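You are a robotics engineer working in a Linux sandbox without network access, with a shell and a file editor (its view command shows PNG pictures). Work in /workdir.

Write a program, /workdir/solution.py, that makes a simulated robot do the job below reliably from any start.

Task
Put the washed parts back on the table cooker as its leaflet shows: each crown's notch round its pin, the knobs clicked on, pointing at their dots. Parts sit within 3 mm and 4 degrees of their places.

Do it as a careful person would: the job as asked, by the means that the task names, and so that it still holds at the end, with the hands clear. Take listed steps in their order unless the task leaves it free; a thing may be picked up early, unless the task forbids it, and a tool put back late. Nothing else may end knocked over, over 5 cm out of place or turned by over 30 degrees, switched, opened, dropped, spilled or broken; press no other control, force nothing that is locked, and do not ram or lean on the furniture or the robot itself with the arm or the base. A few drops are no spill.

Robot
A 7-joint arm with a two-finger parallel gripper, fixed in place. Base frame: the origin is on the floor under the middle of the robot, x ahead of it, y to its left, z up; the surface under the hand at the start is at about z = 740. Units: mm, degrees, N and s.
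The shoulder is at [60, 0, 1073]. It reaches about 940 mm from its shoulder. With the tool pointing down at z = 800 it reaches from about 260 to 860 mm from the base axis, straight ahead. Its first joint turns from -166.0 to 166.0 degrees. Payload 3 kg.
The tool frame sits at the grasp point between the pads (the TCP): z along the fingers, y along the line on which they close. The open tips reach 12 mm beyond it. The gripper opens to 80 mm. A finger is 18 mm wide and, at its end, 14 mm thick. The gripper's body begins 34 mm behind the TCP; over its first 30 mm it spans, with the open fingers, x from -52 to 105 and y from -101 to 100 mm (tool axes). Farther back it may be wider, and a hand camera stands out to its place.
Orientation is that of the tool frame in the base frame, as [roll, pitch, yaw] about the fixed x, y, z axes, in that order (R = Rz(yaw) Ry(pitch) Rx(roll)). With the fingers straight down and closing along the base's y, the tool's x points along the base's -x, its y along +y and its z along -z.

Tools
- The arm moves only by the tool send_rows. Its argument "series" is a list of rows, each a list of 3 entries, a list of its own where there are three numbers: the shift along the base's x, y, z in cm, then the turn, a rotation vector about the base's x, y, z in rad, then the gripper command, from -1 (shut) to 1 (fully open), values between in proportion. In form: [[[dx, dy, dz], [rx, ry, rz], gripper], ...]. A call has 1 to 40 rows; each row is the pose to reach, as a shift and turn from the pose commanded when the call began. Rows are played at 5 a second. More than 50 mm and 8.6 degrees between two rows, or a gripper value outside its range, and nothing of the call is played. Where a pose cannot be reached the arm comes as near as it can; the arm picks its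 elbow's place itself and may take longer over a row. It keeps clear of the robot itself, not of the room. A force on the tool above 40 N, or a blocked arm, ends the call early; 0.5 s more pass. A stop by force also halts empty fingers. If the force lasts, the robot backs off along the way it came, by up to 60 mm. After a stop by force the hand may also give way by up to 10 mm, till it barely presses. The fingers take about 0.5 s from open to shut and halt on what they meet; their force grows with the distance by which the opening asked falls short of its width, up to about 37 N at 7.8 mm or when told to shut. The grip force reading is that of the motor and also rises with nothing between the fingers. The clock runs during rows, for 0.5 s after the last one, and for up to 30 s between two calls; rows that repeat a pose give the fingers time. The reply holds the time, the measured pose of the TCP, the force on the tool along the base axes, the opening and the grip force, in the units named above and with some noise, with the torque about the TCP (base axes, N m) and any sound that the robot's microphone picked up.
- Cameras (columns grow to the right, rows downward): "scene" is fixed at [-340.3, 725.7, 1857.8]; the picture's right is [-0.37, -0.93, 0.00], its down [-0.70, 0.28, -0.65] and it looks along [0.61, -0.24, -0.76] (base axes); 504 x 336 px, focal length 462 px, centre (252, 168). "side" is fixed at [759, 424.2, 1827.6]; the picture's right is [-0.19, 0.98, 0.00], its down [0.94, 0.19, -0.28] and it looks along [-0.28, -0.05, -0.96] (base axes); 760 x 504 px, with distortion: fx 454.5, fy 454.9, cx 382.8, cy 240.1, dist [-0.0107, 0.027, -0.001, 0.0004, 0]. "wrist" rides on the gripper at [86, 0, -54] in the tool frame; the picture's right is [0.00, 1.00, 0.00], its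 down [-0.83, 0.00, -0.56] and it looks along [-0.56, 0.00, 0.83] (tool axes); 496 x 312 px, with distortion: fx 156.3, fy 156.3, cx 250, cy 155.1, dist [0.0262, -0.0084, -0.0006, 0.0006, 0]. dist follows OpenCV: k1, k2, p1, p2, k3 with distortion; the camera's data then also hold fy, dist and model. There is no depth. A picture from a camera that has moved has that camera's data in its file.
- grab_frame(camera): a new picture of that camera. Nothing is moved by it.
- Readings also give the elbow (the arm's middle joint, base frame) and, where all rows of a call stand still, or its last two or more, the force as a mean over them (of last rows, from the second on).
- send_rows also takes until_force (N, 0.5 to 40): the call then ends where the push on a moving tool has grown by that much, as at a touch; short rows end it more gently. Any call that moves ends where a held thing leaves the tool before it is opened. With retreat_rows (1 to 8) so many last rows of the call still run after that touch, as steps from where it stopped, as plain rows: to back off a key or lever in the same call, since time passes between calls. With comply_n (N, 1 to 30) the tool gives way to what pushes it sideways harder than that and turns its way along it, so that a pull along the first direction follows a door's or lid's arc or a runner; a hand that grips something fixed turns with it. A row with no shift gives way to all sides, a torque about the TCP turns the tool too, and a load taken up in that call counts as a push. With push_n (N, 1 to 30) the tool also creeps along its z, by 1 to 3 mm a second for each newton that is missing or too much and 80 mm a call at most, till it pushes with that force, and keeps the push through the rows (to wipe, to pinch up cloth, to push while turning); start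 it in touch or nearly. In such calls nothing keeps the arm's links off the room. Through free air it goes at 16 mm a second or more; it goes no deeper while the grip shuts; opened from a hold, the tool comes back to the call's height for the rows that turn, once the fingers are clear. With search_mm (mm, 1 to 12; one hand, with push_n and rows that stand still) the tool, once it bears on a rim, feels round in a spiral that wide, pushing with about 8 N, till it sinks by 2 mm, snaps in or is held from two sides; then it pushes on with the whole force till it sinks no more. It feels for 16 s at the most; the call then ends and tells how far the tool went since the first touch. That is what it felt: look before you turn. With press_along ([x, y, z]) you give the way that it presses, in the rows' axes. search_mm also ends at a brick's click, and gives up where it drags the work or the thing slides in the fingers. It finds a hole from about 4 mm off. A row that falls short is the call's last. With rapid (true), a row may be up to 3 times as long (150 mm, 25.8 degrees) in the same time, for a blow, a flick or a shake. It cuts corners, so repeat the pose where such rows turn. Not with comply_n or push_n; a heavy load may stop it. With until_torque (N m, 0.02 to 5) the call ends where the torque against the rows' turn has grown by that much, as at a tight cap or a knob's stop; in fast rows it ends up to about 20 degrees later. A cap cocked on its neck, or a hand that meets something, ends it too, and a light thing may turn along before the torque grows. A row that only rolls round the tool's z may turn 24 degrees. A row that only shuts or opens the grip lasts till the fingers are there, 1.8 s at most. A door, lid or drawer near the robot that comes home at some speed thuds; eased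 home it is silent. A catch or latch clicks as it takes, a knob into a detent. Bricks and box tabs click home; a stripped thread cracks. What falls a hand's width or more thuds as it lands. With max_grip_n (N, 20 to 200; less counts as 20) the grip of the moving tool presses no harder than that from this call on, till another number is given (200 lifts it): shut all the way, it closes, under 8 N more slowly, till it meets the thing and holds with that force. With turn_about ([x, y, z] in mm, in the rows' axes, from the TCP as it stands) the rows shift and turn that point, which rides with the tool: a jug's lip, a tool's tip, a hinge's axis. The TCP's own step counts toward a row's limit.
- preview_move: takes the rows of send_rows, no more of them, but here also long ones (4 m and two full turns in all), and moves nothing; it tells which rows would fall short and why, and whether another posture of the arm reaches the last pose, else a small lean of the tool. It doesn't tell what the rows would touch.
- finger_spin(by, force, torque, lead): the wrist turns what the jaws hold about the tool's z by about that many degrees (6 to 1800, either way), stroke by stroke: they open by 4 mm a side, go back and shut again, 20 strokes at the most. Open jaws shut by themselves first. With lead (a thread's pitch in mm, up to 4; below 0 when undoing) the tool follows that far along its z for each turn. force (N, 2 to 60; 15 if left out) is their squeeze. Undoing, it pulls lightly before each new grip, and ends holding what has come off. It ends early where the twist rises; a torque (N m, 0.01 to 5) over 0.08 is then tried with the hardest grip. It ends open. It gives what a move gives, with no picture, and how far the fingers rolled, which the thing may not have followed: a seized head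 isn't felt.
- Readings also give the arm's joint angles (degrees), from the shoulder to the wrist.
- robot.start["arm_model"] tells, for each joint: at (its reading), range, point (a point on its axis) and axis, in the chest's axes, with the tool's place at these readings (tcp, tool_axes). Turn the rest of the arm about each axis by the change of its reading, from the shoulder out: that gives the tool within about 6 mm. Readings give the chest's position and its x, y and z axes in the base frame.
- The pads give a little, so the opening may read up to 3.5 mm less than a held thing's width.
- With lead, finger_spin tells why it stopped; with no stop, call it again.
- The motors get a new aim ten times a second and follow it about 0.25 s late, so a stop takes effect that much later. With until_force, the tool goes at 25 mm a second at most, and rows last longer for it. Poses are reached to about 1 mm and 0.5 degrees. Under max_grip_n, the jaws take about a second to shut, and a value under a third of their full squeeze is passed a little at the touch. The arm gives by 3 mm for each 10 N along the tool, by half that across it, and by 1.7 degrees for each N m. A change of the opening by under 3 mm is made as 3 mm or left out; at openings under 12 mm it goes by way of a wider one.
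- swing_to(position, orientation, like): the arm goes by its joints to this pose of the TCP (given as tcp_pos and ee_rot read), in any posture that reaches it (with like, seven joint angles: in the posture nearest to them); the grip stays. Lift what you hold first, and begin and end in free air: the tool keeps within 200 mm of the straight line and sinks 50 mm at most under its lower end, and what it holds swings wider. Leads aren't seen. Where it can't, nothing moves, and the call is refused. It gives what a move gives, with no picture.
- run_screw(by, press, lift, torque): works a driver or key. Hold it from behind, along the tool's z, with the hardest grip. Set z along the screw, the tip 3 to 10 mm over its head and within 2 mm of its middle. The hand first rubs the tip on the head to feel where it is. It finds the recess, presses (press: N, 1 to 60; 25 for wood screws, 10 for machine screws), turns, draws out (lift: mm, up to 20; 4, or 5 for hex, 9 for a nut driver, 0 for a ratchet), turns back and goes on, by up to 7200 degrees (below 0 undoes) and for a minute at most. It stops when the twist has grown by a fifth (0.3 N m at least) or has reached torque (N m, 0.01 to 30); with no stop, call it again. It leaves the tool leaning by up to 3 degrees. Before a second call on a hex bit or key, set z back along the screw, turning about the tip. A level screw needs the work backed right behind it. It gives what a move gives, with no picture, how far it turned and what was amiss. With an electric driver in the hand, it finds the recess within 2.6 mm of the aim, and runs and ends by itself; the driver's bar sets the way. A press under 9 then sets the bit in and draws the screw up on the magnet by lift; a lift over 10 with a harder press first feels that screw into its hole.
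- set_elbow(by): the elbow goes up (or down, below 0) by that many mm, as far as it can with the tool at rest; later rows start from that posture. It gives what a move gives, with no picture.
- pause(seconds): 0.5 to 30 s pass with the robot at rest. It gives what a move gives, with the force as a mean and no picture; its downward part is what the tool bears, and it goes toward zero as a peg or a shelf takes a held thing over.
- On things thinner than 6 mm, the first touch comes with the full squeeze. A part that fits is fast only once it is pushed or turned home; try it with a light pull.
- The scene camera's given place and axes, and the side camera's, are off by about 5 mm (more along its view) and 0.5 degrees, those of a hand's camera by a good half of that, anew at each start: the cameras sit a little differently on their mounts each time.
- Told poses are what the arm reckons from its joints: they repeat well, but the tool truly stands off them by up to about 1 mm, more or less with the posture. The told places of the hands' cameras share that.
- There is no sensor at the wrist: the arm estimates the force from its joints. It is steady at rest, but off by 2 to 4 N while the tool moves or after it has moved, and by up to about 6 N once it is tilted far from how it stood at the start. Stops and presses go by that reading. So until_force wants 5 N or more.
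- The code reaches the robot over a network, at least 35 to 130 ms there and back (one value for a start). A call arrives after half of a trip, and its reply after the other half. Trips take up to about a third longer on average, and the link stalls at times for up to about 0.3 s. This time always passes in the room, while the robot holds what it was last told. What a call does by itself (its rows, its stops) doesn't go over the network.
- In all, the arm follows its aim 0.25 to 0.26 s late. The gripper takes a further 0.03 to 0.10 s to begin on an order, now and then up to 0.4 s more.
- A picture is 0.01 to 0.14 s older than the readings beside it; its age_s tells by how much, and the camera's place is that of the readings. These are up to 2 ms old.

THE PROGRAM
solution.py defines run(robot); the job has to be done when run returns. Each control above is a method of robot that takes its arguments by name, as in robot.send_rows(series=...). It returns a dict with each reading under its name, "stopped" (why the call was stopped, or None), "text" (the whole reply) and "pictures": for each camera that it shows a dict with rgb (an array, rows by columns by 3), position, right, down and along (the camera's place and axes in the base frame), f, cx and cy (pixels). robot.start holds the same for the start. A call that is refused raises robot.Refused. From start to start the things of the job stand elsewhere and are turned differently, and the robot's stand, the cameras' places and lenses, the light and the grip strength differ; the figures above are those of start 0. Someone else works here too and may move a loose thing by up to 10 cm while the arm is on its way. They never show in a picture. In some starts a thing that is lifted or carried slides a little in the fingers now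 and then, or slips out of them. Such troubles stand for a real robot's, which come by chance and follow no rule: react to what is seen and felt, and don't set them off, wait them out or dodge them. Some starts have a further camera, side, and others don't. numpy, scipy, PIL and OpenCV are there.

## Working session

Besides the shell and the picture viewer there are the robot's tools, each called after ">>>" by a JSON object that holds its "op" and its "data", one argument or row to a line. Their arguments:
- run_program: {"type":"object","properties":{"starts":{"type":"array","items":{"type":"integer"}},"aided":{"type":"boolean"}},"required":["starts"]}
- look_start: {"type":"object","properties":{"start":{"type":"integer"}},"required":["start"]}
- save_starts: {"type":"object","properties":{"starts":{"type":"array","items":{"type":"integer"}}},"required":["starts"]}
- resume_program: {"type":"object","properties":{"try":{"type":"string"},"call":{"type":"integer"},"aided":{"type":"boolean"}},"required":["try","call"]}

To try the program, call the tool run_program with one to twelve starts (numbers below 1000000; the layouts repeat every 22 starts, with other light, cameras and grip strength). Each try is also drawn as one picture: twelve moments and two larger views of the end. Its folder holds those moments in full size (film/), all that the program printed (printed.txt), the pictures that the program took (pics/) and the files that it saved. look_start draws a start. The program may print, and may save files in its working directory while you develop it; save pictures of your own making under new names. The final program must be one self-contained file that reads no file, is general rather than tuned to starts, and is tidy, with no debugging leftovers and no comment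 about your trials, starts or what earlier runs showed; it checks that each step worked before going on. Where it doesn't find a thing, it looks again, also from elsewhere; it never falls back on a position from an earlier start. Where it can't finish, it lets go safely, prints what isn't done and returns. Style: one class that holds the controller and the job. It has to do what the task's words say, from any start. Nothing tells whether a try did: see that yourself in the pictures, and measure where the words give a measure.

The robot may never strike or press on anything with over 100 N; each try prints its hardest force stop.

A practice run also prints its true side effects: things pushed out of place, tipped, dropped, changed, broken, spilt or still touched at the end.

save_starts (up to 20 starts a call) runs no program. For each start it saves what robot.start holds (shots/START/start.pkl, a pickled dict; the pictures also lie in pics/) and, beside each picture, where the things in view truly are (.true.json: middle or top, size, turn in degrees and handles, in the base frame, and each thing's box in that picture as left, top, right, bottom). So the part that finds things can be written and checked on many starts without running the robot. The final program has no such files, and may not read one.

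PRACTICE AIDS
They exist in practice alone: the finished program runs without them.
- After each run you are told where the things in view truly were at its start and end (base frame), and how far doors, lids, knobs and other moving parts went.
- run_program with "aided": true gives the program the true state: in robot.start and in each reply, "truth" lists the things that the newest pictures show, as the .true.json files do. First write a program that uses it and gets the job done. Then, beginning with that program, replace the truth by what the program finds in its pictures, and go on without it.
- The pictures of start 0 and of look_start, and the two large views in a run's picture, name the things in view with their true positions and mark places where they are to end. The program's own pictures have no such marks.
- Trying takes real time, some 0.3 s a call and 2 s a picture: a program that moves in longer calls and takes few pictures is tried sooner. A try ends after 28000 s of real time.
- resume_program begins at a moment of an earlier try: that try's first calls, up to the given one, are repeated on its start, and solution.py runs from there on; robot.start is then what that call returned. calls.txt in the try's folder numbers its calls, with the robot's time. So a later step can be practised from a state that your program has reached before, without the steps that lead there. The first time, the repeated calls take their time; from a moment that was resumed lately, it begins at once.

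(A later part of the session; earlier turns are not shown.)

```bash
cd /workdir; ls; wc -l src/*.py; cat src/a_core.py
```

```text
dev
pics
runs
shots
solution.py
src
src_v1
src_v2
start0
v
  411 src/a_core.py
  206 src/b_shapes.py
  726 src/c_job.py
 1343 total
"""Puts the washed parts back on the table cooker, in the order of its leaflet.

Things are found by their round edges and measured by laying models of their edges on the hand
camera's pictures. Poses are 4 x 4 matrices in the base frame, in mm and degrees.
"""
from contextlib import suppress
from functools import lru_cache
from itertools import product
from types import SimpleNamespace

import cv2
import numpy as np
from scipy.ndimage import maximum_filter, shift
from scipy.spatial import ConvexHull
from scipy.spatial.transform import Rotation

# ---------------------------------------------------------------- poses

inverse = np.linalg.inv


def frame(x=0.0, y=0.0, z=0.0, yaw=0.0, pitch=0.0, roll=0.0):
    pose = np.eye(4)
    pose[:3, :3] = Rotation.from_euler("xyz", [roll, pitch, yaw], degrees=True).as_matrix()
    pose[:3, 3] = x, y, z
    return pose


def twist(step):
    """The pose given by a shift and a rotation vector."""
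    pose = np.eye(4)
    pose[:3, :3] = cv2.Rodrigues(np.radians(step[3:6]))[0]
    pose[:3, 3] = step[:3]
    return pose


def untwist(pose):
    return np.r_[pose[:3, 3], Rotation.from_matrix(pose[:3, :3]).as_rotvec(degrees=True)]


def carry(pose, points):
    return points @ pose[:3, :3].T + pose[:3, 3]


def raised(pose, by):
    return frame(z=by) @ pose


def at_height(pose, z):
    return raised(pose, z - pose[2, 3])


def withdrawn(tool, by):
    """A tool pose moved as nearly upwards as the plane of its pads allows."""
    return frame(*by * unit((0, 0, 1) - tool[2, 1] * tool[:3, 1])) @ tool


def apart(a, b):
    return np.linalg.norm(a[:3, 3] - b[:3, 3])


def unit(vectors):
    return vectors / (np.linalg.norm(vectors, axis=-1, keepdims=True) + 1e-9)


def dot(a, b):
    return (a * b).sum(-1, keepdims=True)


def wrap(angle, period=360.0):
    return (angle + period / 2) % period - period / 2


def yaw_of(pose):
    return np.degrees(np.arctan2(pose[..., 1, 0] - pose[..., 0, 1], pose[..., 0, 0] + pose[..., 1, 1]))


def tilt_of(pose):
    return np.degrees(np.arccos(np.clip(pose[2, 2], -1, 1)))


# ---------------------------------------------------------------- solids and their edges

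OUTLINE, PAINT, CREASE, SLIT = range(4)
"""Edge kinds: a dark thing's outline, paint that is dark on the left, any step, a fine dark line."""


def tube(inner, outer, low, high, x=0.0, y=0.0):
    return SimpleNamespace(round=True, at=frame(x, y), inner=inner, outer=outer, low=low, high=high)


def block(xs, ys, zs, yaw=0.0):
    return SimpleNamespace(round=False, at=frame(yaw=yaw), box=np.array([xs, ys, zs], float).T)


def circle(kind, radius, z, x=0.0, y=0.0, spacing=2.0):
    """Rows of point, direction and kind along a level circle."""
    angle = np.linspace(0, 2 * np.pi, max(12, int(2 * np.pi * radius / spacing)), endpoint=False)
    cos, sin, one = np.cos(angle), np.sin(angle), np.ones_like(angle)
    return np.c_[x + radius * cos, y + radius * sin, z * one, -sin, cos, 0 * one, kind * one]


def path(kind, *corners, at=np.eye(4), spacing=2.0):
    """Rows of point, direction and kind along straight stretches from corner to corner."""
    corners, rows = carry(at, np.array(corners, float)), []
    for a, b in zip(corners, corners[1:]):
        count = max(1, int(np.linalg.norm(b - a) / spacing))
        rows += [np.r_[a + (b - a) * (k + 0.5) / count, unit(b - a), kind] for k in range(count)]
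    return np.array(rows)


def outlines(solids, spacing=2.0):
    edges = []
    for s in solids:
        if s.round:
            edges += [circle(OUTLINE, r, z, *s.at[:2, 3], spacing)
                      for r in (s.inner, s.outer) if r for z in (s.low, s.high)]
            continue
        (x0, y0, z0), (x1, y1, z1) = s.box
        lap = [(x0, y0), (x1, y0), (x1, y1), (x0, y1), (x0, y0)]
        edges += [path(OUTLINE, *[(*c, z) for c in lap], at=s.at, spacing=spacing) for z in (z0, z1)]
        edges += [path(OUTLINE, (*c, z0), (*c, z1), at=s.at, spacing=spacing) for c in lap[1:]]
    return edges


def blocked(solids, eye, points, reach=1.0, margin=0.0):
    """Which rays from the eye meet a solid within `reach` times the way to their point."""
    hit = np.zeros(len(points), bool)
    for s in solids:
        origin = (eye - s.at[:3, 3]) @ s.at[:3, :3]
        way = (points - eye) @ s.at[:3, :3]
        way[np.abs(way) < 1e-9] = 1e-9
        if s.round:
            ends = (np.array([[s.low - margin], [s.high + margin]]) - origin[2]) / way[:, 2]
            near, far = np.maximum(ends.min(0), 0), np.minimum(ends.max(0), reach)
            closest = np.clip(-(way[:, :2] @ origin[:2]) / (way[:, :2] ** 2).sum(1), near, far)
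            r = np.linalg.norm(origin[:2] + np.array([closest, near, far])[..., None] * way[:, :2], axis=2)
            hit |= (near < far) & (r[0] < s.outer + margin) & (r[1:].max(0) > s.inner - margin)
        else:
            ends = (s.box + [[-margin], [margin]] - origin)[:, None] / way
            hit |= np.maximum(ends.min(0).max(1), 0) < np.minimum(ends.max(0).min(1), reach)
    return hit


def distance(solids, points):
    """The least distance from the points to the solids; below zero where one is inside."""
    least = np.inf
    for s in solids if len(points) else ():
        p = (points - s.at[:3, 3]) @ s.at[:3, :3]
        if s.round:
            r = np.hypot(p[:, 0], p[:, 1])
            beyond = np.c_[np.maximum(r - s.outer, (s.inner or -np.inf) - r),
                           np.maximum(p[:, 2] - s.high, s.low - p[:, 2])]
        else:
            beyond = np.maximum(p - s.box[1], s.box[0] - p)
        least = min(least, (np.linalg.norm(np.maximum(beyond, 0), axis=1) + np.minimum(beyond.max(1), 0)).min())
    return least


def clearance(shape, pose, things, enough=25.0):
    """How far a shape at a pose stays from the things, each a shape and its pose."""
    least = enough
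    for other, other_pose in things:
        between = inverse(other_pose) @ pose
        for a, b, carrier in ((shape, other, between), (other, shape, inverse(between))):
            points = carry(carrier, a.wire)
            near = np.all((points > b.bounds[0] - enough) & (points < b.bounds[1] + enough), axis=1)
            least = min(least, distance(b.solids, points[near]))
    return least


def lowest(shape, poses):
    return (poses[..., 2, :3] @ shape.hull.T).min(-1) + poses[..., 2, 3]


def middle_of(shape, pose):
    return frame(*carry(pose, shape.bounds.mean(0)))


def spun(shape, pose, **angles):
    """A pose turned about the shape's middle, round the base frame's axes."""
    middle = middle_of(shape, pose)
    return middle @ frame(**angles) @ inverse(middle) @ pose


def set_down(shape, attitude):
    """The pose in which a shape, turned to an attitude, stands on the origin."""
    return frame(*-middle_of(shape, attitude)[:2, 3], -lowest(shape, attitude)) @ attitude


# ---------------------------------------------------------------- pictures


def make_view(picture):
    """A picture with its lens, its camera's pose and its brightness gradient."""
    rgb = np.asarray(picture["rgb"], np.float32)
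    grey = cv2.GaussianBlur(rgb.mean(2), (0, 0), 0.6)
    level = cv2.GaussianBlur(grey, (0, 0), 8) + 30
    slope = np.dstack([cv2.Scharr(grey, cv2.CV_32F, *d) / (32 * level) for d in ((1, 0), (0, 1))])
    camera = np.eye(4)
    camera[:3, :3] = Rotation.from_matrix(np.array([picture[k] for k in ("right", "down", "along")]).T).as_matrix()
    camera[:3, 3] = picture["position"]
    return SimpleNamespace(
        rgb=rgb, grey=grey, slope=slope, camera=camera, screens=[],
        grain=max(0.012, 2.5 * np.percentile(np.linalg.norm(slope, axis=2), 30)),
        focal=np.array([picture["f"], picture.get("fy", picture["f"])]),
        centre=np.array([picture["cx"], picture["cy"]]), dist=picture.get("dist", np.zeros(5)))


def project(view, pose, points):
    """The pixels of points given in the frame `pose`; what is behind the camera lands far outside."""
    points = carry(inverse(view.camera) @ pose, points)
    flat = np.clip(points[..., :2] / np.maximum(points[..., 2:], 1e-3), -2.5, 2.5)
    x, y = flat[..., 0], flat[..., 1]
    k1, k2, p1, p2, k3 = view.dist
    r2 = np.minimum(x * x + y * y, 4.0)
    bulge = 1 + r2 * (k1 + r2 * (k2 + r2 * k3))
    bent = np.stack([x * bulge + 2 * p1 * x * y + p2 * (r2 + 2 * x * x),
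                     y * bulge + 2 * p2 * x * y + p1 * (r2 + 2 * y * y)], -1)
    return bent * view.focal + view.centre


def inside(view, pixels, border=3):
    return np.all((pixels > border) & (pixels < np.array(view.grey.shape[::-1]) - 1 - border), -1)


def sample(image, pixels):
    return cv2.remap(image, pixels.astype(np.float32), None, cv2.INTER_LINEAR)


def visible_edges(shape, pose, view, screens):
    """The shape's edge points that show in a view, with the picture's normal from dark to light."""
    eye = (inverse(pose) @ view.camera)[:3, 3]
    points, ways, kinds = shape.edges[:, :3], shape.edges[:, 3:6], shape.edges[:, 6]
    left = np.cross(ways, unit(points - eye))
    keep = (np.linalg.norm(left, axis=1) > 0.3) & inside(view, project(view, pose, points))
    keep &= (kinds != SLIT) | (np.linalg.norm(eye) < 180)
    points, ways, kinds, left = points[keep], ways[keep], kinds[keep], unit(left[keep])
    on_left = blocked(shape.solids, eye, points + 0.15 * left, 9.0)
    on_right = blocked(shape.solids, eye, points - 0.15 * left, 9.0)
    keep = np.where(kinds == OUTLINE, on_left != on_right, ~blocked(shape.solids, eye, points, 1.0, -0.3))
    for screen, screen_pose in view.screens + screens:
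        back = inverse(screen_pose)
        keep &= ~blocked(screen.solids, (back @ view.camera)[:3, 3], carry(back @ pose, points), 1.0, 0.7)
    side = np.where((kinds == OUTLINE) & on_right, -1.0, 1.0)[keep]
    points, ways = points[keep], ways[keep]
    pixels = project(view, pose, points)
    along = unit(project(view, pose, points + 0.1 * ways) - pixels)
    return SimpleNamespace(points=points, kinds=kinds[keep], pixels=pixels,
                           normals=along[:, ::-1] * [-1, 1] * side[:, None])


def edge_strength(view, edges, pixels):
    """The slope across and along each edge point at each of its candidate pixels, in grains."""
    if not len(pixels):
        return np.zeros((2, *pixels.shape[:2]))
    normals, kinds = edges.normals[:, None], edges.kinds[:, None]
    slope = sample(view.slope, pixels)
    across = slope[..., 0] * normals[..., 0] + slope[..., 1] * normals[..., 1]
    along = slope[..., 0] * normals[..., 1] - slope[..., 1] * normals[..., 0]
    strength = np.where(kinds == CREASE, np.abs(across), across)
    slits = edges.kinds == SLIT
    if slits.any():
        n = normals[slits]
        rise, fall = ((sample(view.slope, pixels[slits] + s * n) * s * n).sum(-1) for s in (1, -1))
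        strength[slits] = (rise + fall) / 2 - np.abs(rise - fall) / 4
    return strength / view.grain, np.abs(along) / view.grain


def belief(strength):
    """From 0 to 1: how surely a slope of so many grains is an edge."""
    return np.maximum(strength, 0) ** 2 / (strength ** 2 + 1.5)


def edge_offsets(view, edges, reach):
    """Per edge point, the way in pixels along its normal to the picture's edge, and a weight."""
    steps = np.arange(-reach - 0.5, reach + 0.6, 0.5)
    strength, askew = edge_strength(view, edges, edges.pixels[:, None] + steps[:, None] * edges.normals[:, None])
    middle = strength[:, 1:-1]
    peak = (middle >= strength[:, :-2]) & (middle > strength[:, 2:])
    clear = np.maximum(middle - askew[:, 1:-1], 0) * peak
    best = np.argmax(np.sqrt(clear) * np.exp(-0.7 * (steps[1:-1] / reach) ** 2), axis=1)
    rows = np.arange(len(best))
    before, at, after = strength[rows[:, None], np.clip(best[:, None] + [-1, 1, 3], 0, len(steps) - 1)].T
    between = np.clip(0.5 * (before - after) / np.minimum(before - 2 * at + after, -1e-6), -0.5, 0.5)
    return steps[best + 1] + between, belief(clear[rows, best])


def align(shape, views, screens, poses_for, spread, reaches=(5, 3.5, 2.5, 1.5, 1.5)):
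    """Finds the unknowns that lay a shape's edges on those in the views.

    `poses_for(unknowns)` gives the shape's pose for each view, and `spread` tells how far each
    unknown may be from zero. Returns the unknowns and each edge point's agreement from 0 to 1.
    """
    spread = np.maximum(spread, 1e-3)
    x = np.zeros(len(spread))

    def misses(unknowns):
        return np.concatenate([((project(view, pose, e.points) - e.pixels) * e.normals).sum(1) - offsets
                               for view, pose, e, (offsets, _) in zip(views, poses_for(unknowns), seen, found)])

    for reach in reaches:
        seen = [visible_edges(shape, pose, view, screens) for view, pose in zip(views, poses_for(x))]
        found = [edge_offsets(view, edges, reach) for view, edges in zip(views, seen)]
        trust = np.concatenate([weights for _, weights in found])
        miss = misses(x)
        rate = np.array([(misses(x + 0.01 * d) - miss) / 0.01 for d in np.eye(len(x))]).T
        step = np.zeros(len(x))
        for width in reach * np.array([0.8, 0.6, 0.45, 0.3, 0.3]):
            weighted = rate.T * trust / (1 + ((miss + rate @ step) / width) ** 2) ** 2
            step = -np.linalg.solve(weighted @ rate + np.diag(spread ** -2), weighted @ miss + x / spread ** 2)
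        x = x + step
    return x, trust * np.exp(-((miss + rate @ step) / 0.9) ** 2)


def best_match(shape, poses, shifts, views, screens):
    """Of all the poses, each moved by each of the shifts, the one whose edges show best."""
    totals, counts = np.zeros((len(poses), len(shifts))), np.zeros((len(poses), 1))
    for k, pose in enumerate(poses):
        for view in views:
            edges = visible_edges(shape, pose, view, screens)
            pixels = project(view, pose, edges.points[:, None] + shifts @ pose[:3, :3])
            strength, askew = edge_strength(view, edges, pixels)
            totals[k] += belief(strength - askew).sum(0)
            counts[k] += len(pixels)
    merit = totals - 0.5 * counts * (totals / np.maximum(counts, 1)).max()
    k, j = np.unravel_index(merit.argmax(), merit.shape)
    return frame(*shifts[j]) @ poses[k]


def lattice(xs=(0,), ys=(0,), zs=(0,)):
    return np.stack(np.meshgrid(xs, ys, zs), -1).reshape(-1, 3)


def circle_votes(view, area, span, cell, circles):
    """Over a level area: how well circles (radius, height, which side is dark) show round each spot."""
    xs, ys = np.meshgrid(*(np.arange(-half, half + cell, cell) for half in span))
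    votes = np.zeros(xs.shape)
    for z in {z for _, z, _ in circles}:
        pixels = project(view, area, np.dstack([xs, ys, np.full(xs.shape, z)])).astype(np.float32)
        slope = sample(view.slope, pixels)
        way = np.arctan2(*((slope * np.gradient(pixels, axis=axis)).sum(-1) for axis in (0, 1)))
        sure = (belief(np.linalg.norm(slope, axis=2) / view.grain) * inside(view, pixels)).astype(np.float32)
        for radius, _, dark in (c for c in circles if c[1] == z):
            steps = cell * np.arange(-int(radius / cell) - 1, int(radius / cell) + 2)
            spoke = steps + 1j * steps[:, None]
            rim = np.maximum(1 - np.abs(np.abs(spoke) - radius) / cell, 0)
            for turns, share in ((1, 0.5 * dark), (2, 0.5)) if dark else ((2, 1.0),):
                for wave in (np.cos, np.sin):
                    votes += cv2.filter2D(sure * wave(turns * way), -1, share * rim * wave(turns * np.angle(spoke)) / rim.sum(),
                                          borderType=cv2.BORDER_CONSTANT)
    return votes / len(circles)


def peaks(votes, span, cell, count):
    """The strongest spots of a map of votes, each as its row and column and its x and y."""
    rows, columns = np.nonzero(votes == maximum_filter(votes, int(30 / cell) | 1))
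    best = np.argsort(-votes[rows, columns])[:count]
    return [((r, c), c * cell - span[0], r * cell - span[1]) for r, c in zip(rows[best], columns[best])]


def edge_distances(view):
    """Each pixel's distance from the nearest edge across each of 16 directions: any, then one that brightens that way."""
    size, way = np.linalg.norm(view.slope, axis=2), unit(view.slope)
    pixels = np.dstack(np.meshgrid(*map(np.arange, size.shape[::-1])))
    ridge = (size > 1.5 * view.grain) & (size >= np.maximum(sample(size, pixels + way), sample(size, pixels - way)))
    distances = [cv2.distanceTransform(np.uint8(~ridge | (way @ (np.cos(angle), np.sin(angle)) < 0.9)), cv2.DIST_L2, 3)
                 for angle in np.arange(16) * np.pi / 8]
    return np.r_[np.minimum(distances, np.roll(distances, 8, 0)), distances]


def circle_search(views, circles, spots, heights):
    """Poses over the spots, at any tilt and between two heights, in which the circles show; the best come first.

    A pose for each spot is improved by random steps, while the edges that count have to lie ever nearer.
    """
    chance, distances = np.random.default_rng(0), [edge_distances(view) for view in views]
    radii, levels, dark = np.array(circles).T[..., None]
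    angles = np.radians(np.arange(0, 360, 30) + 11 * np.arange(len(circles))[:, None])
    hoops = np.dstack(np.broadcast_arrays(radii * np.cos(angles), radii * np.sin(angles), levels))

    def merit(steps):
        turns = Rotation.from_rotvec(steps[:, 3:], degrees=True).as_matrix()
        points, total = hoops @ turns.transpose(0, 2, 1)[:, None] + steps[:, None, None, :3], 0
        for view, nearness in zip(views, maps):
            pixels = project(view, np.eye(4), points)
            normals = (np.roll(pixels, 1, 2) - np.roll(pixels, -1, 2))[..., ::-1] * (1, -1)
            normals *= np.sign(dot(normals, pixels - np.roll(pixels, 6, 2))) * np.sign(dark + 0.5)[..., None]
            ways = np.rint(np.arctan2(normals[..., 1], normals[..., 0]) * 8 / np.pi).astype(int) % 16 + 16 * (dark != 0)
            seen = inside(view, pixels)
            columns, rows = np.moveaxis(np.rint(pixels * seen[..., None]).astype(int), -1, 0)
            total += np.where(seen, nearness[ways, rows, columns], 0.1).mean((1, 2))
        return total

    def drawn():
        places = chance.uniform((-6, -6, heights[0]), (6, 6, heights[1]), spots.shape) + spots * (1, 1, 0)
        return np.c_[places, chance.normal(size=spots.shape) * (28, 28, 0)]

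    def nudged():
        return steps + chance.normal(size=steps.shape) * width * (0.8, 0.8, 1, 2, 2, 0)

    steps = drawn()
    for width, propose, tries in ((4, drawn, 240), (4, nudged, 60), (2.8, nudged, 60), (1.6, nudged, 100)):
        maps = [np.array([near - 0.7 * cv2.blur(near, (25, 25)) for near in np.exp(-(each / width) ** 2)]) for each in distances]
        best = merit(steps)
        for _ in range(tries):
            tried = propose()
            value = merit(tried)
            steps, best = np.where((value > best)[:, None], tried, steps), np.maximum(value, best)
        steps = steps[np.argsort(-best)[:400]]
    return [twist(step) for k, step in enumerate(steps) if np.all(np.linalg.norm(steps[:k, :3] - step[:3], axis=1) > 12)]
```

```bash
cd /workdir; cat src/b_shapes.py
```

```text
# ---------------------------------------------------------------- the cooker, its parts and the hand
# A part's origin is the middle of its underside. The cooker's is on its top, midway between the
# burners, with y towards the back. A part in its place is not turned against the cooker.
# Of a part, `period` is the turn after which it looks the same (0: any), `turns` are those tried
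# in a picture, `circles` are what it is found by, and `give` is how it may move between the pads.
# `rests` are the attitudes that it can lie in. If it has to be turned over, it is held by its `rim`
# (radius, from and to what height) and let go at the tilts in `stages`; from the first it falls upright.

DOWN = np.diag([-1.0, 1.0, -1.0, 1.0])
UPRIGHT, ON_EDGE, OVERTURNED = (frame(pitch=tilt) for tilt in (0, 90, 180))
CAMERA_MOUNT = np.array([[0, -0.8269, -0.5624, 86.4], [1, 0, 0, 0], [0, -0.5624, 0.8269, -54.6], [0, 0, 0, 1]])


def shape_of(solids, edges=(), **facts):
    wire = np.vstack(outlines(solids, 4))[:, :3]
    return SimpleNamespace(solids=solids, edges=np.vstack(edges or [np.zeros((0, 7))]), wire=wire,
                           hull=wire[ConvexHull(wire).vertices], bounds=np.array([wire.min(0), wire.max(0)]), **facts)


def crown_shape(radius, top, facets):
    solids = [tube(6.2, radius - 0.5, 6, 17.7), tube(7.9, top - 0.6, 17, 24.4), tube(6.2, radius - 10, 0, 6)]
    edges = [circle(PAINT, 5.9, 21.6, spacing=1.5), circle(CREASE, 7.6, 25, spacing=1.5),
             circle(CREASE, top, 23.6), circle(CREASE, radius, 6, spacing=4)]
    edges += [path(CREASE, (x, -np.sqrt(radius ** 2 - x ** 2), 7), (x, -np.sqrt(radius ** 2 - x ** 2), 17), spacing=1.2)
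              for x in (-5, 5)]
    edges += [path(SLIT, (radius, 0, 13), (radius, 0, 18), (radius - 3.2, 0, 19.3), at=frame(yaw=yaw), spacing=1.5)
              for yaw in range(-66, 247, 12)]
    return shape_of(solids, edges, kind="crown", radius=radius, facets=facets, period=360, turns=range(0, 12, 2),
                    circles=[(5.9, 21.6, 1), (top, 23.6, 0), (radius, 6, 0)], give=(0.2, 0, 4, 0, 1, 2),
                    rests=[UPRIGHT, ON_EDGE, OVERTURNED], rim=(radius, 6, 17.7), stages=(25, 92, 180))


def cap_shape(radius):
    solids = [tube(radius - 3, radius, 0, 7.8), tube(0, radius - 1.9, 5, 10)]
    creases = [circle(CREASE, radius - inset, z) for inset, z in ((1.9, 10), (0, 7.8), (0, 0))]
    return shape_of(solids, outlines(solids, 3) + creases, kind="cap", radius=radius, period=0, turns=[0],
                    circles=[(radius, 0, 1), (radius, 7.8, 1)], give=(0, 0, 4, 0, 0, 0),
                    rests=[UPRIGHT, ON_EDGE], rim=(radius, 0, 7.8), stages=(45, 90, 180))


def support_shape():
    solids = [tube(65.1, 71.9, 0, 8.2)]
    for yaw in range(45, 360, 90):
        solids += [block((29.5, 73.5), (-2.6, 2.6), (35.5, 43.4), yaw), block((66, 73.5), (-2.6, 2.6), (5, 36), yaw)]
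    return shape_of(solids, outlines(solids, 3), kind="support", radius=73, period=90, turns=range(0, 90, 3),
                    circles=[(71.9, 0, 1), (71.9, 8.2, 1), (65.1, 0, -1), (65.1, 8.2, -1)], give=(2, 0, 4, 0, 8, 0),
                    rests=[UPRIGHT], stages=())


def ring_shape():
    solids = [tube(23, 28.1, 0, 12), tube(45, 50, 6, 12)]
    edges = [circle(CREASE, r, z, spacing=2.5) for r in (23, 28.1, 45, 50) for z in (0 if r < 40 else 6, 12)]
    for yaw in range(0, 360, 60):
        solids.append(block((27, 46), (-1.75, 1.75), (6, 12), yaw))
        edges += [path(CREASE, (30, y, z), (43.5, y, z), at=frame(yaw=yaw)) for y in (-1.75, 1.75) for z in (6, 12)]
    return shape_of(solids, edges, kind="ring", radius=50, period=60, turns=range(0, 60, 3),
                    circles=[(r, 12, 0) for r in (23, 28.1, 45, 50)], give=(1, 0, 4, 0, 6, 1),
                    rests=[UPRIGHT, OVERTURNED], rim=(28.1, 0, 6), stages=(74, 180))


def knob_shape():
    solids = [tube(0, 17.9, 0, 5.7), tube(0, 17, 3, 7.4), block((-5.55, 5.55), (-16.4, 16.4), (5, 23.3))]
    pointer = [(-1.55, 2.8, 24), (-1.55, 15.3, 24), (1.55, 15.3, 24), (1.55, 2.8, 24), (-1.55, 2.8, 24)]
    marks = [path(PAINT, *pointer, spacing=0.8), circle(CREASE, 3.2, 0, spacing=1)]
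    return shape_of(solids, outlines(solids, 1.5) + marks, kind="knob", radius=18, period=360, turns=range(0, 360, 6),
                    circles=[(17.9, 0, 1), (17.9, 5.7, 1)], give=(0, 0, 4, 0, 0, 0),
                    rests=[UPRIGHT, frame(roll=95), frame(pitch=125), OVERTURNED], rim=(18, 0, 5.7), stages=(45, 120, 180))


def cooker_shape():
    solids, edges, burners = [block((-200, 200), (-146, 90), (-62, 0))], [], {}
    for x, bore, seat in ((-100, 20.3, 32), (100, 13.4, 25)):
        solids += [tube(bore, seat, 0, 7, x), tube(60.7, 62.5, 0, 7, x)]
        edges += [circle(PAINT, bore, 6.9, x), circle(CREASE, seat, 7.8, x), circle(CREASE, 60.7, 7, x, spacing=5)]
        burners[x] = [(bore, 6.9, 1), (62.5, 0, 1), (62.5, 7, 1)]
    for x in (-45, 45):
        solids.append(tube(0, 3, 0, 18, x, -118))
        edges += [circle(PAINT, 2.8, 0, x, -92, 0.8), circle(PAINT, 3, 0, x, -118, 1)]
        for dx, y, size in ((-26, -118.8, 1.0), (-17, -137.6, 0.7)):
            flame = size * np.array([(2.3, 0, 0), (0, 5, 0), (-2.3, 0, 0), (0, -3.2, 0), (2.3, 0, 0)])
            edges.append(path(PAINT, *flame, at=frame(x + dx, y), spacing=1.2))
    return shape_of(solids, edges, kind="cooker", height=62, burners=burners)


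@lru_cache
def fingers_shape(gap):
    """Both fingers in the tool's frame, each as pad, shank and root."""
    return shape_of([block((-half, half), sorted(side * (gap / 2 + np.array(across))), along)
                     for side in (1, -1)
                     for half, across, along in ((9, (0, 14), (-6, 12)), (10, (4, 21), (-16, -6)), (11, (8, 27), (-35, -16)))])


HAND = shape_of([block((-23, 23), (-103, 103), (-108, -34)), block((-54, -23), (-17, 17), (-85, -44)),
                 block((23, 76), (-10, 10), (-100, -68)), block((76, 112), (-16, 16), (-86, -60)),
                 block((90, 104), (-16, 16), (-60, -50)), tube(0, 46, -200, -108)])
"""Palm, the box on its back, the camera's stalk, the camera and the wrist, in the tool's frame."""
PALM = shape_of([block((-25, 25), (-104, 104), (-108, -34))])
LEAFLET = shape_of([block((-260, 260), (180, 300), (-62, 200))])
"""The room behind the cooker that the hand keeps out of."""
COOKER, SUPPORT, KNOB = cooker_shape(), support_shape(), knob_shape()
STEPS = {
    "large crown": (crown_shape(30, 25.8, 14), frame(-100, 0, 0.5)),
    "small crown": (crown_shape(23, 19.6, 12), frame(100, 0, 0.5)),
    "large cap": (cap_shape(30), frame(-100, 0, 20)),
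    "small cap": (cap_shape(23), frame(100, 0, 20)),
    "left pan support": (SUPPORT, frame(-100, 0, 0)),
    "right pan support": (SUPPORT, frame(100, 0, 0)),
    "coffee pot ring": (ring_shape(), frame(100, 0, 38)),
    "left knob": (KNOB, frame(-45, -118, 0)),
    "right knob": (KNOB, frame(45, -118, 0)),
}
"""The leaflet's order, with each part's shape and its place on the cooker."""


def cooker_guesses(view, area, span, cell):
    """Poses of the cooker that fit the two burners as one view shows them, with their votes."""
    burners = {x: circle_votes(view, area, span, cell, circles) for x, circles in COOKER.burners.items()}
    yaws = np.arange(0, 360, 2)
    ways = np.c_[np.sin(np.radians(yaws)), np.cos(np.radians(yaws))] / cell
    pairs = np.array([np.minimum(*(shift(votes, -x * way, order=0) for x, votes in burners.items())) for way in ways])
    votes, turn = pairs.max(0), yaws[pairs.argmax(0)]
    return [(area @ frame(x, y, 0, turn[spot]), votes[spot]) for spot, x, y in peaks(votes, span, cell, 2)]


def notch_of(shape, pose, views):
    """A crown's pose, turned by whole ports so that its notch lies where three ports are missing.

    Also tells how clear that is, as the lead over the next best turn, in ports.
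    """
    angles = np.radians(np.arange(-90, 270, 6))
    radii = shape.radius - np.array([[0.7], [1.4], [2.1]])
    points = np.dstack([radii * np.cos(angles), radii * np.sin(angles), np.full((3, 60), 18.5)])
    dark = 0
    for view in views:
        grey = np.log(sample(view.grey, project(view, pose, points)).mean(0) + 10)
        dark += np.maximum(np.minimum(grey[1::2], np.roll(grey[1::2], 1)) - grey[::2], 0)
    three = dark + np.roll(dark, 1) + np.roll(dark, -1)
    first, second = np.argsort(three)[:2]
    return pose @ frame(yaw=12 * first), (three[second] - three[first]) / (np.median(dark) + 0.01)


def flipped(shape, pose):
    """A pose turned over such that the widest stretch of the part stays where it is."""
    widest = max((solid for solid in shape.solids if solid.round), key=lambda solid: solid.outer)
    return pose @ frame(z=widest.low + widest.high) @ OVERTURNED


def side_of(shape, pose, views):
    """A cap's pose with the right side up: the hollow side shows its shaded inner wall across from the camera."""
    pose, shades = flipped(shape, pose) if tilt_of(pose) > 120 else pose, []
    for view in views if tilt_of(pose) < 60 else ():
        x, y, _ = (inverse(pose) @ view.camera)[:3, 3]
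        angles, radii = np.arctan2(-y, -x) + np.radians(range(-50, 51, 5)), shape.radius - np.array([[5.5], [12]])
        points = np.dstack(np.broadcast_arrays(radii * np.cos(angles), radii * np.sin(angles), 10))
        wall, floor = sample(view.grey, project(view, pose, points)) + 5
        shades.append(np.median(wall / floor))
    return pose @ frame(z=10) @ OVERTURNED if shades and np.median(shades) < 0.83 else pose


def grasps_of(shape, firm):
    """Ways to hold a part: the tool in its frame, the width held, the opening and a cost.

    Firm ones are deep, and take a knob across its bar, which lines the pointer up with the pads.
    The others only serve to lay a part where it can be taken firmly. A crown is taken by its flats.
    """
    def grasp(at, z, heading, lean, width, play, cost):
        tool = at @ frame(0, 0, z + min(0.13 * abs(lean), 3), heading, -lean) @ DOWN
        return SimpleNamespace(tool=tool, width=width, opening=min(width + play, 80), cost=cost + (lean / 12) ** 2)

    middle, around, leans = np.eye(4), range(0, 360, 15), (0, 10, -10, 20, -20)
    if shape.kind == "crown":
        ways = [(middle, 21, heading, lean, 2 * shape.radius, 16, abs(wrap(heading - 90)) / 60)
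                for heading in np.arange(0, 360, 360 / shape.facets) if abs(wrap(heading, 180)) > 25 for lean in leans]
    elif shape.kind == "cap":
        ways = [(middle, 13, heading, lean, 2 * shape.radius, 16, 0) for heading in around for lean in leans]
    elif shape.kind == "support":
        ways = [(frame(yaw=arm) @ frame(out), 44, heading, lean, 6, 24, (heading == 0) + (out - 40) / 4)
                for arm in range(45, 360, 90) for out in (40, 55, 68)[:1 if firm else 3]
                for heading in (0, 180) for lean in (*leans, 30, -30, 40, -40)]
    elif shape.kind == "ring":
        ways = [(frame(yaw=spoke) @ frame(36.5), 14, heading, lean, 27, 15, 0)
                for spoke in range(0, 360, 60) for heading in (90, 270) for lean in leans]
    else:
        ways = [(middle, 21.5, heading, lean, 11.5, 18, 0) for heading in (90, 270) for lean in leans]
        if not firm:
            ways += [(middle, 22, heading, lean, 33, 18, 1) for heading in (0, 180) for lean in leans]
            ways += [(middle, 13, heading, lean, 36, 14, 2) for heading in around for lean in leans]
    rises = (0,) if firm else (0, 3, 9) if shape.kind == "knob" else (0, 3)
    return [grasp(at, z + rise, heading, lean, width, play, cost + rise)
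            for at, z, heading, lean, width, play, cost in ways for rise in rises if rise < 9 or z > 20]


def turning_grasps(shape):
    """Ways to hold a part by its rim from any side, with the fingers closing along its y."""
    radius, low, high = shape.rim
    contact, grasps = lattice(zs=np.arange(low + 0.25, high, 0.5)), []
    for x, back, side, angle in product((-5, 0, 5), (4, 7, 10, 13), (0, 180), range(0, 360, 5)):
        tool = frame(z=(low + high) / 2, pitch=angle) @ frame(x, 0, back, side) @ DOWN
        across, _, along = carry(inverse(tool), contact).T
        on_pad = 0.5 * np.sum((np.abs(across) < 7.5) & (along < 10.5))
        if on_pad >= 3.5 and clearance(fingers_shape(round(2 * radius) + 16), tool, [(shape, UPRIGHT)], 2) > 0.8:
            cost = (abs(x) + back) / 5 + max(7 - on_pad, 0)
            grasps.append(SimpleNamespace(tool=tool, width=2 * radius, opening=2 * radius + 16, cost=cost))
    return grasps
```

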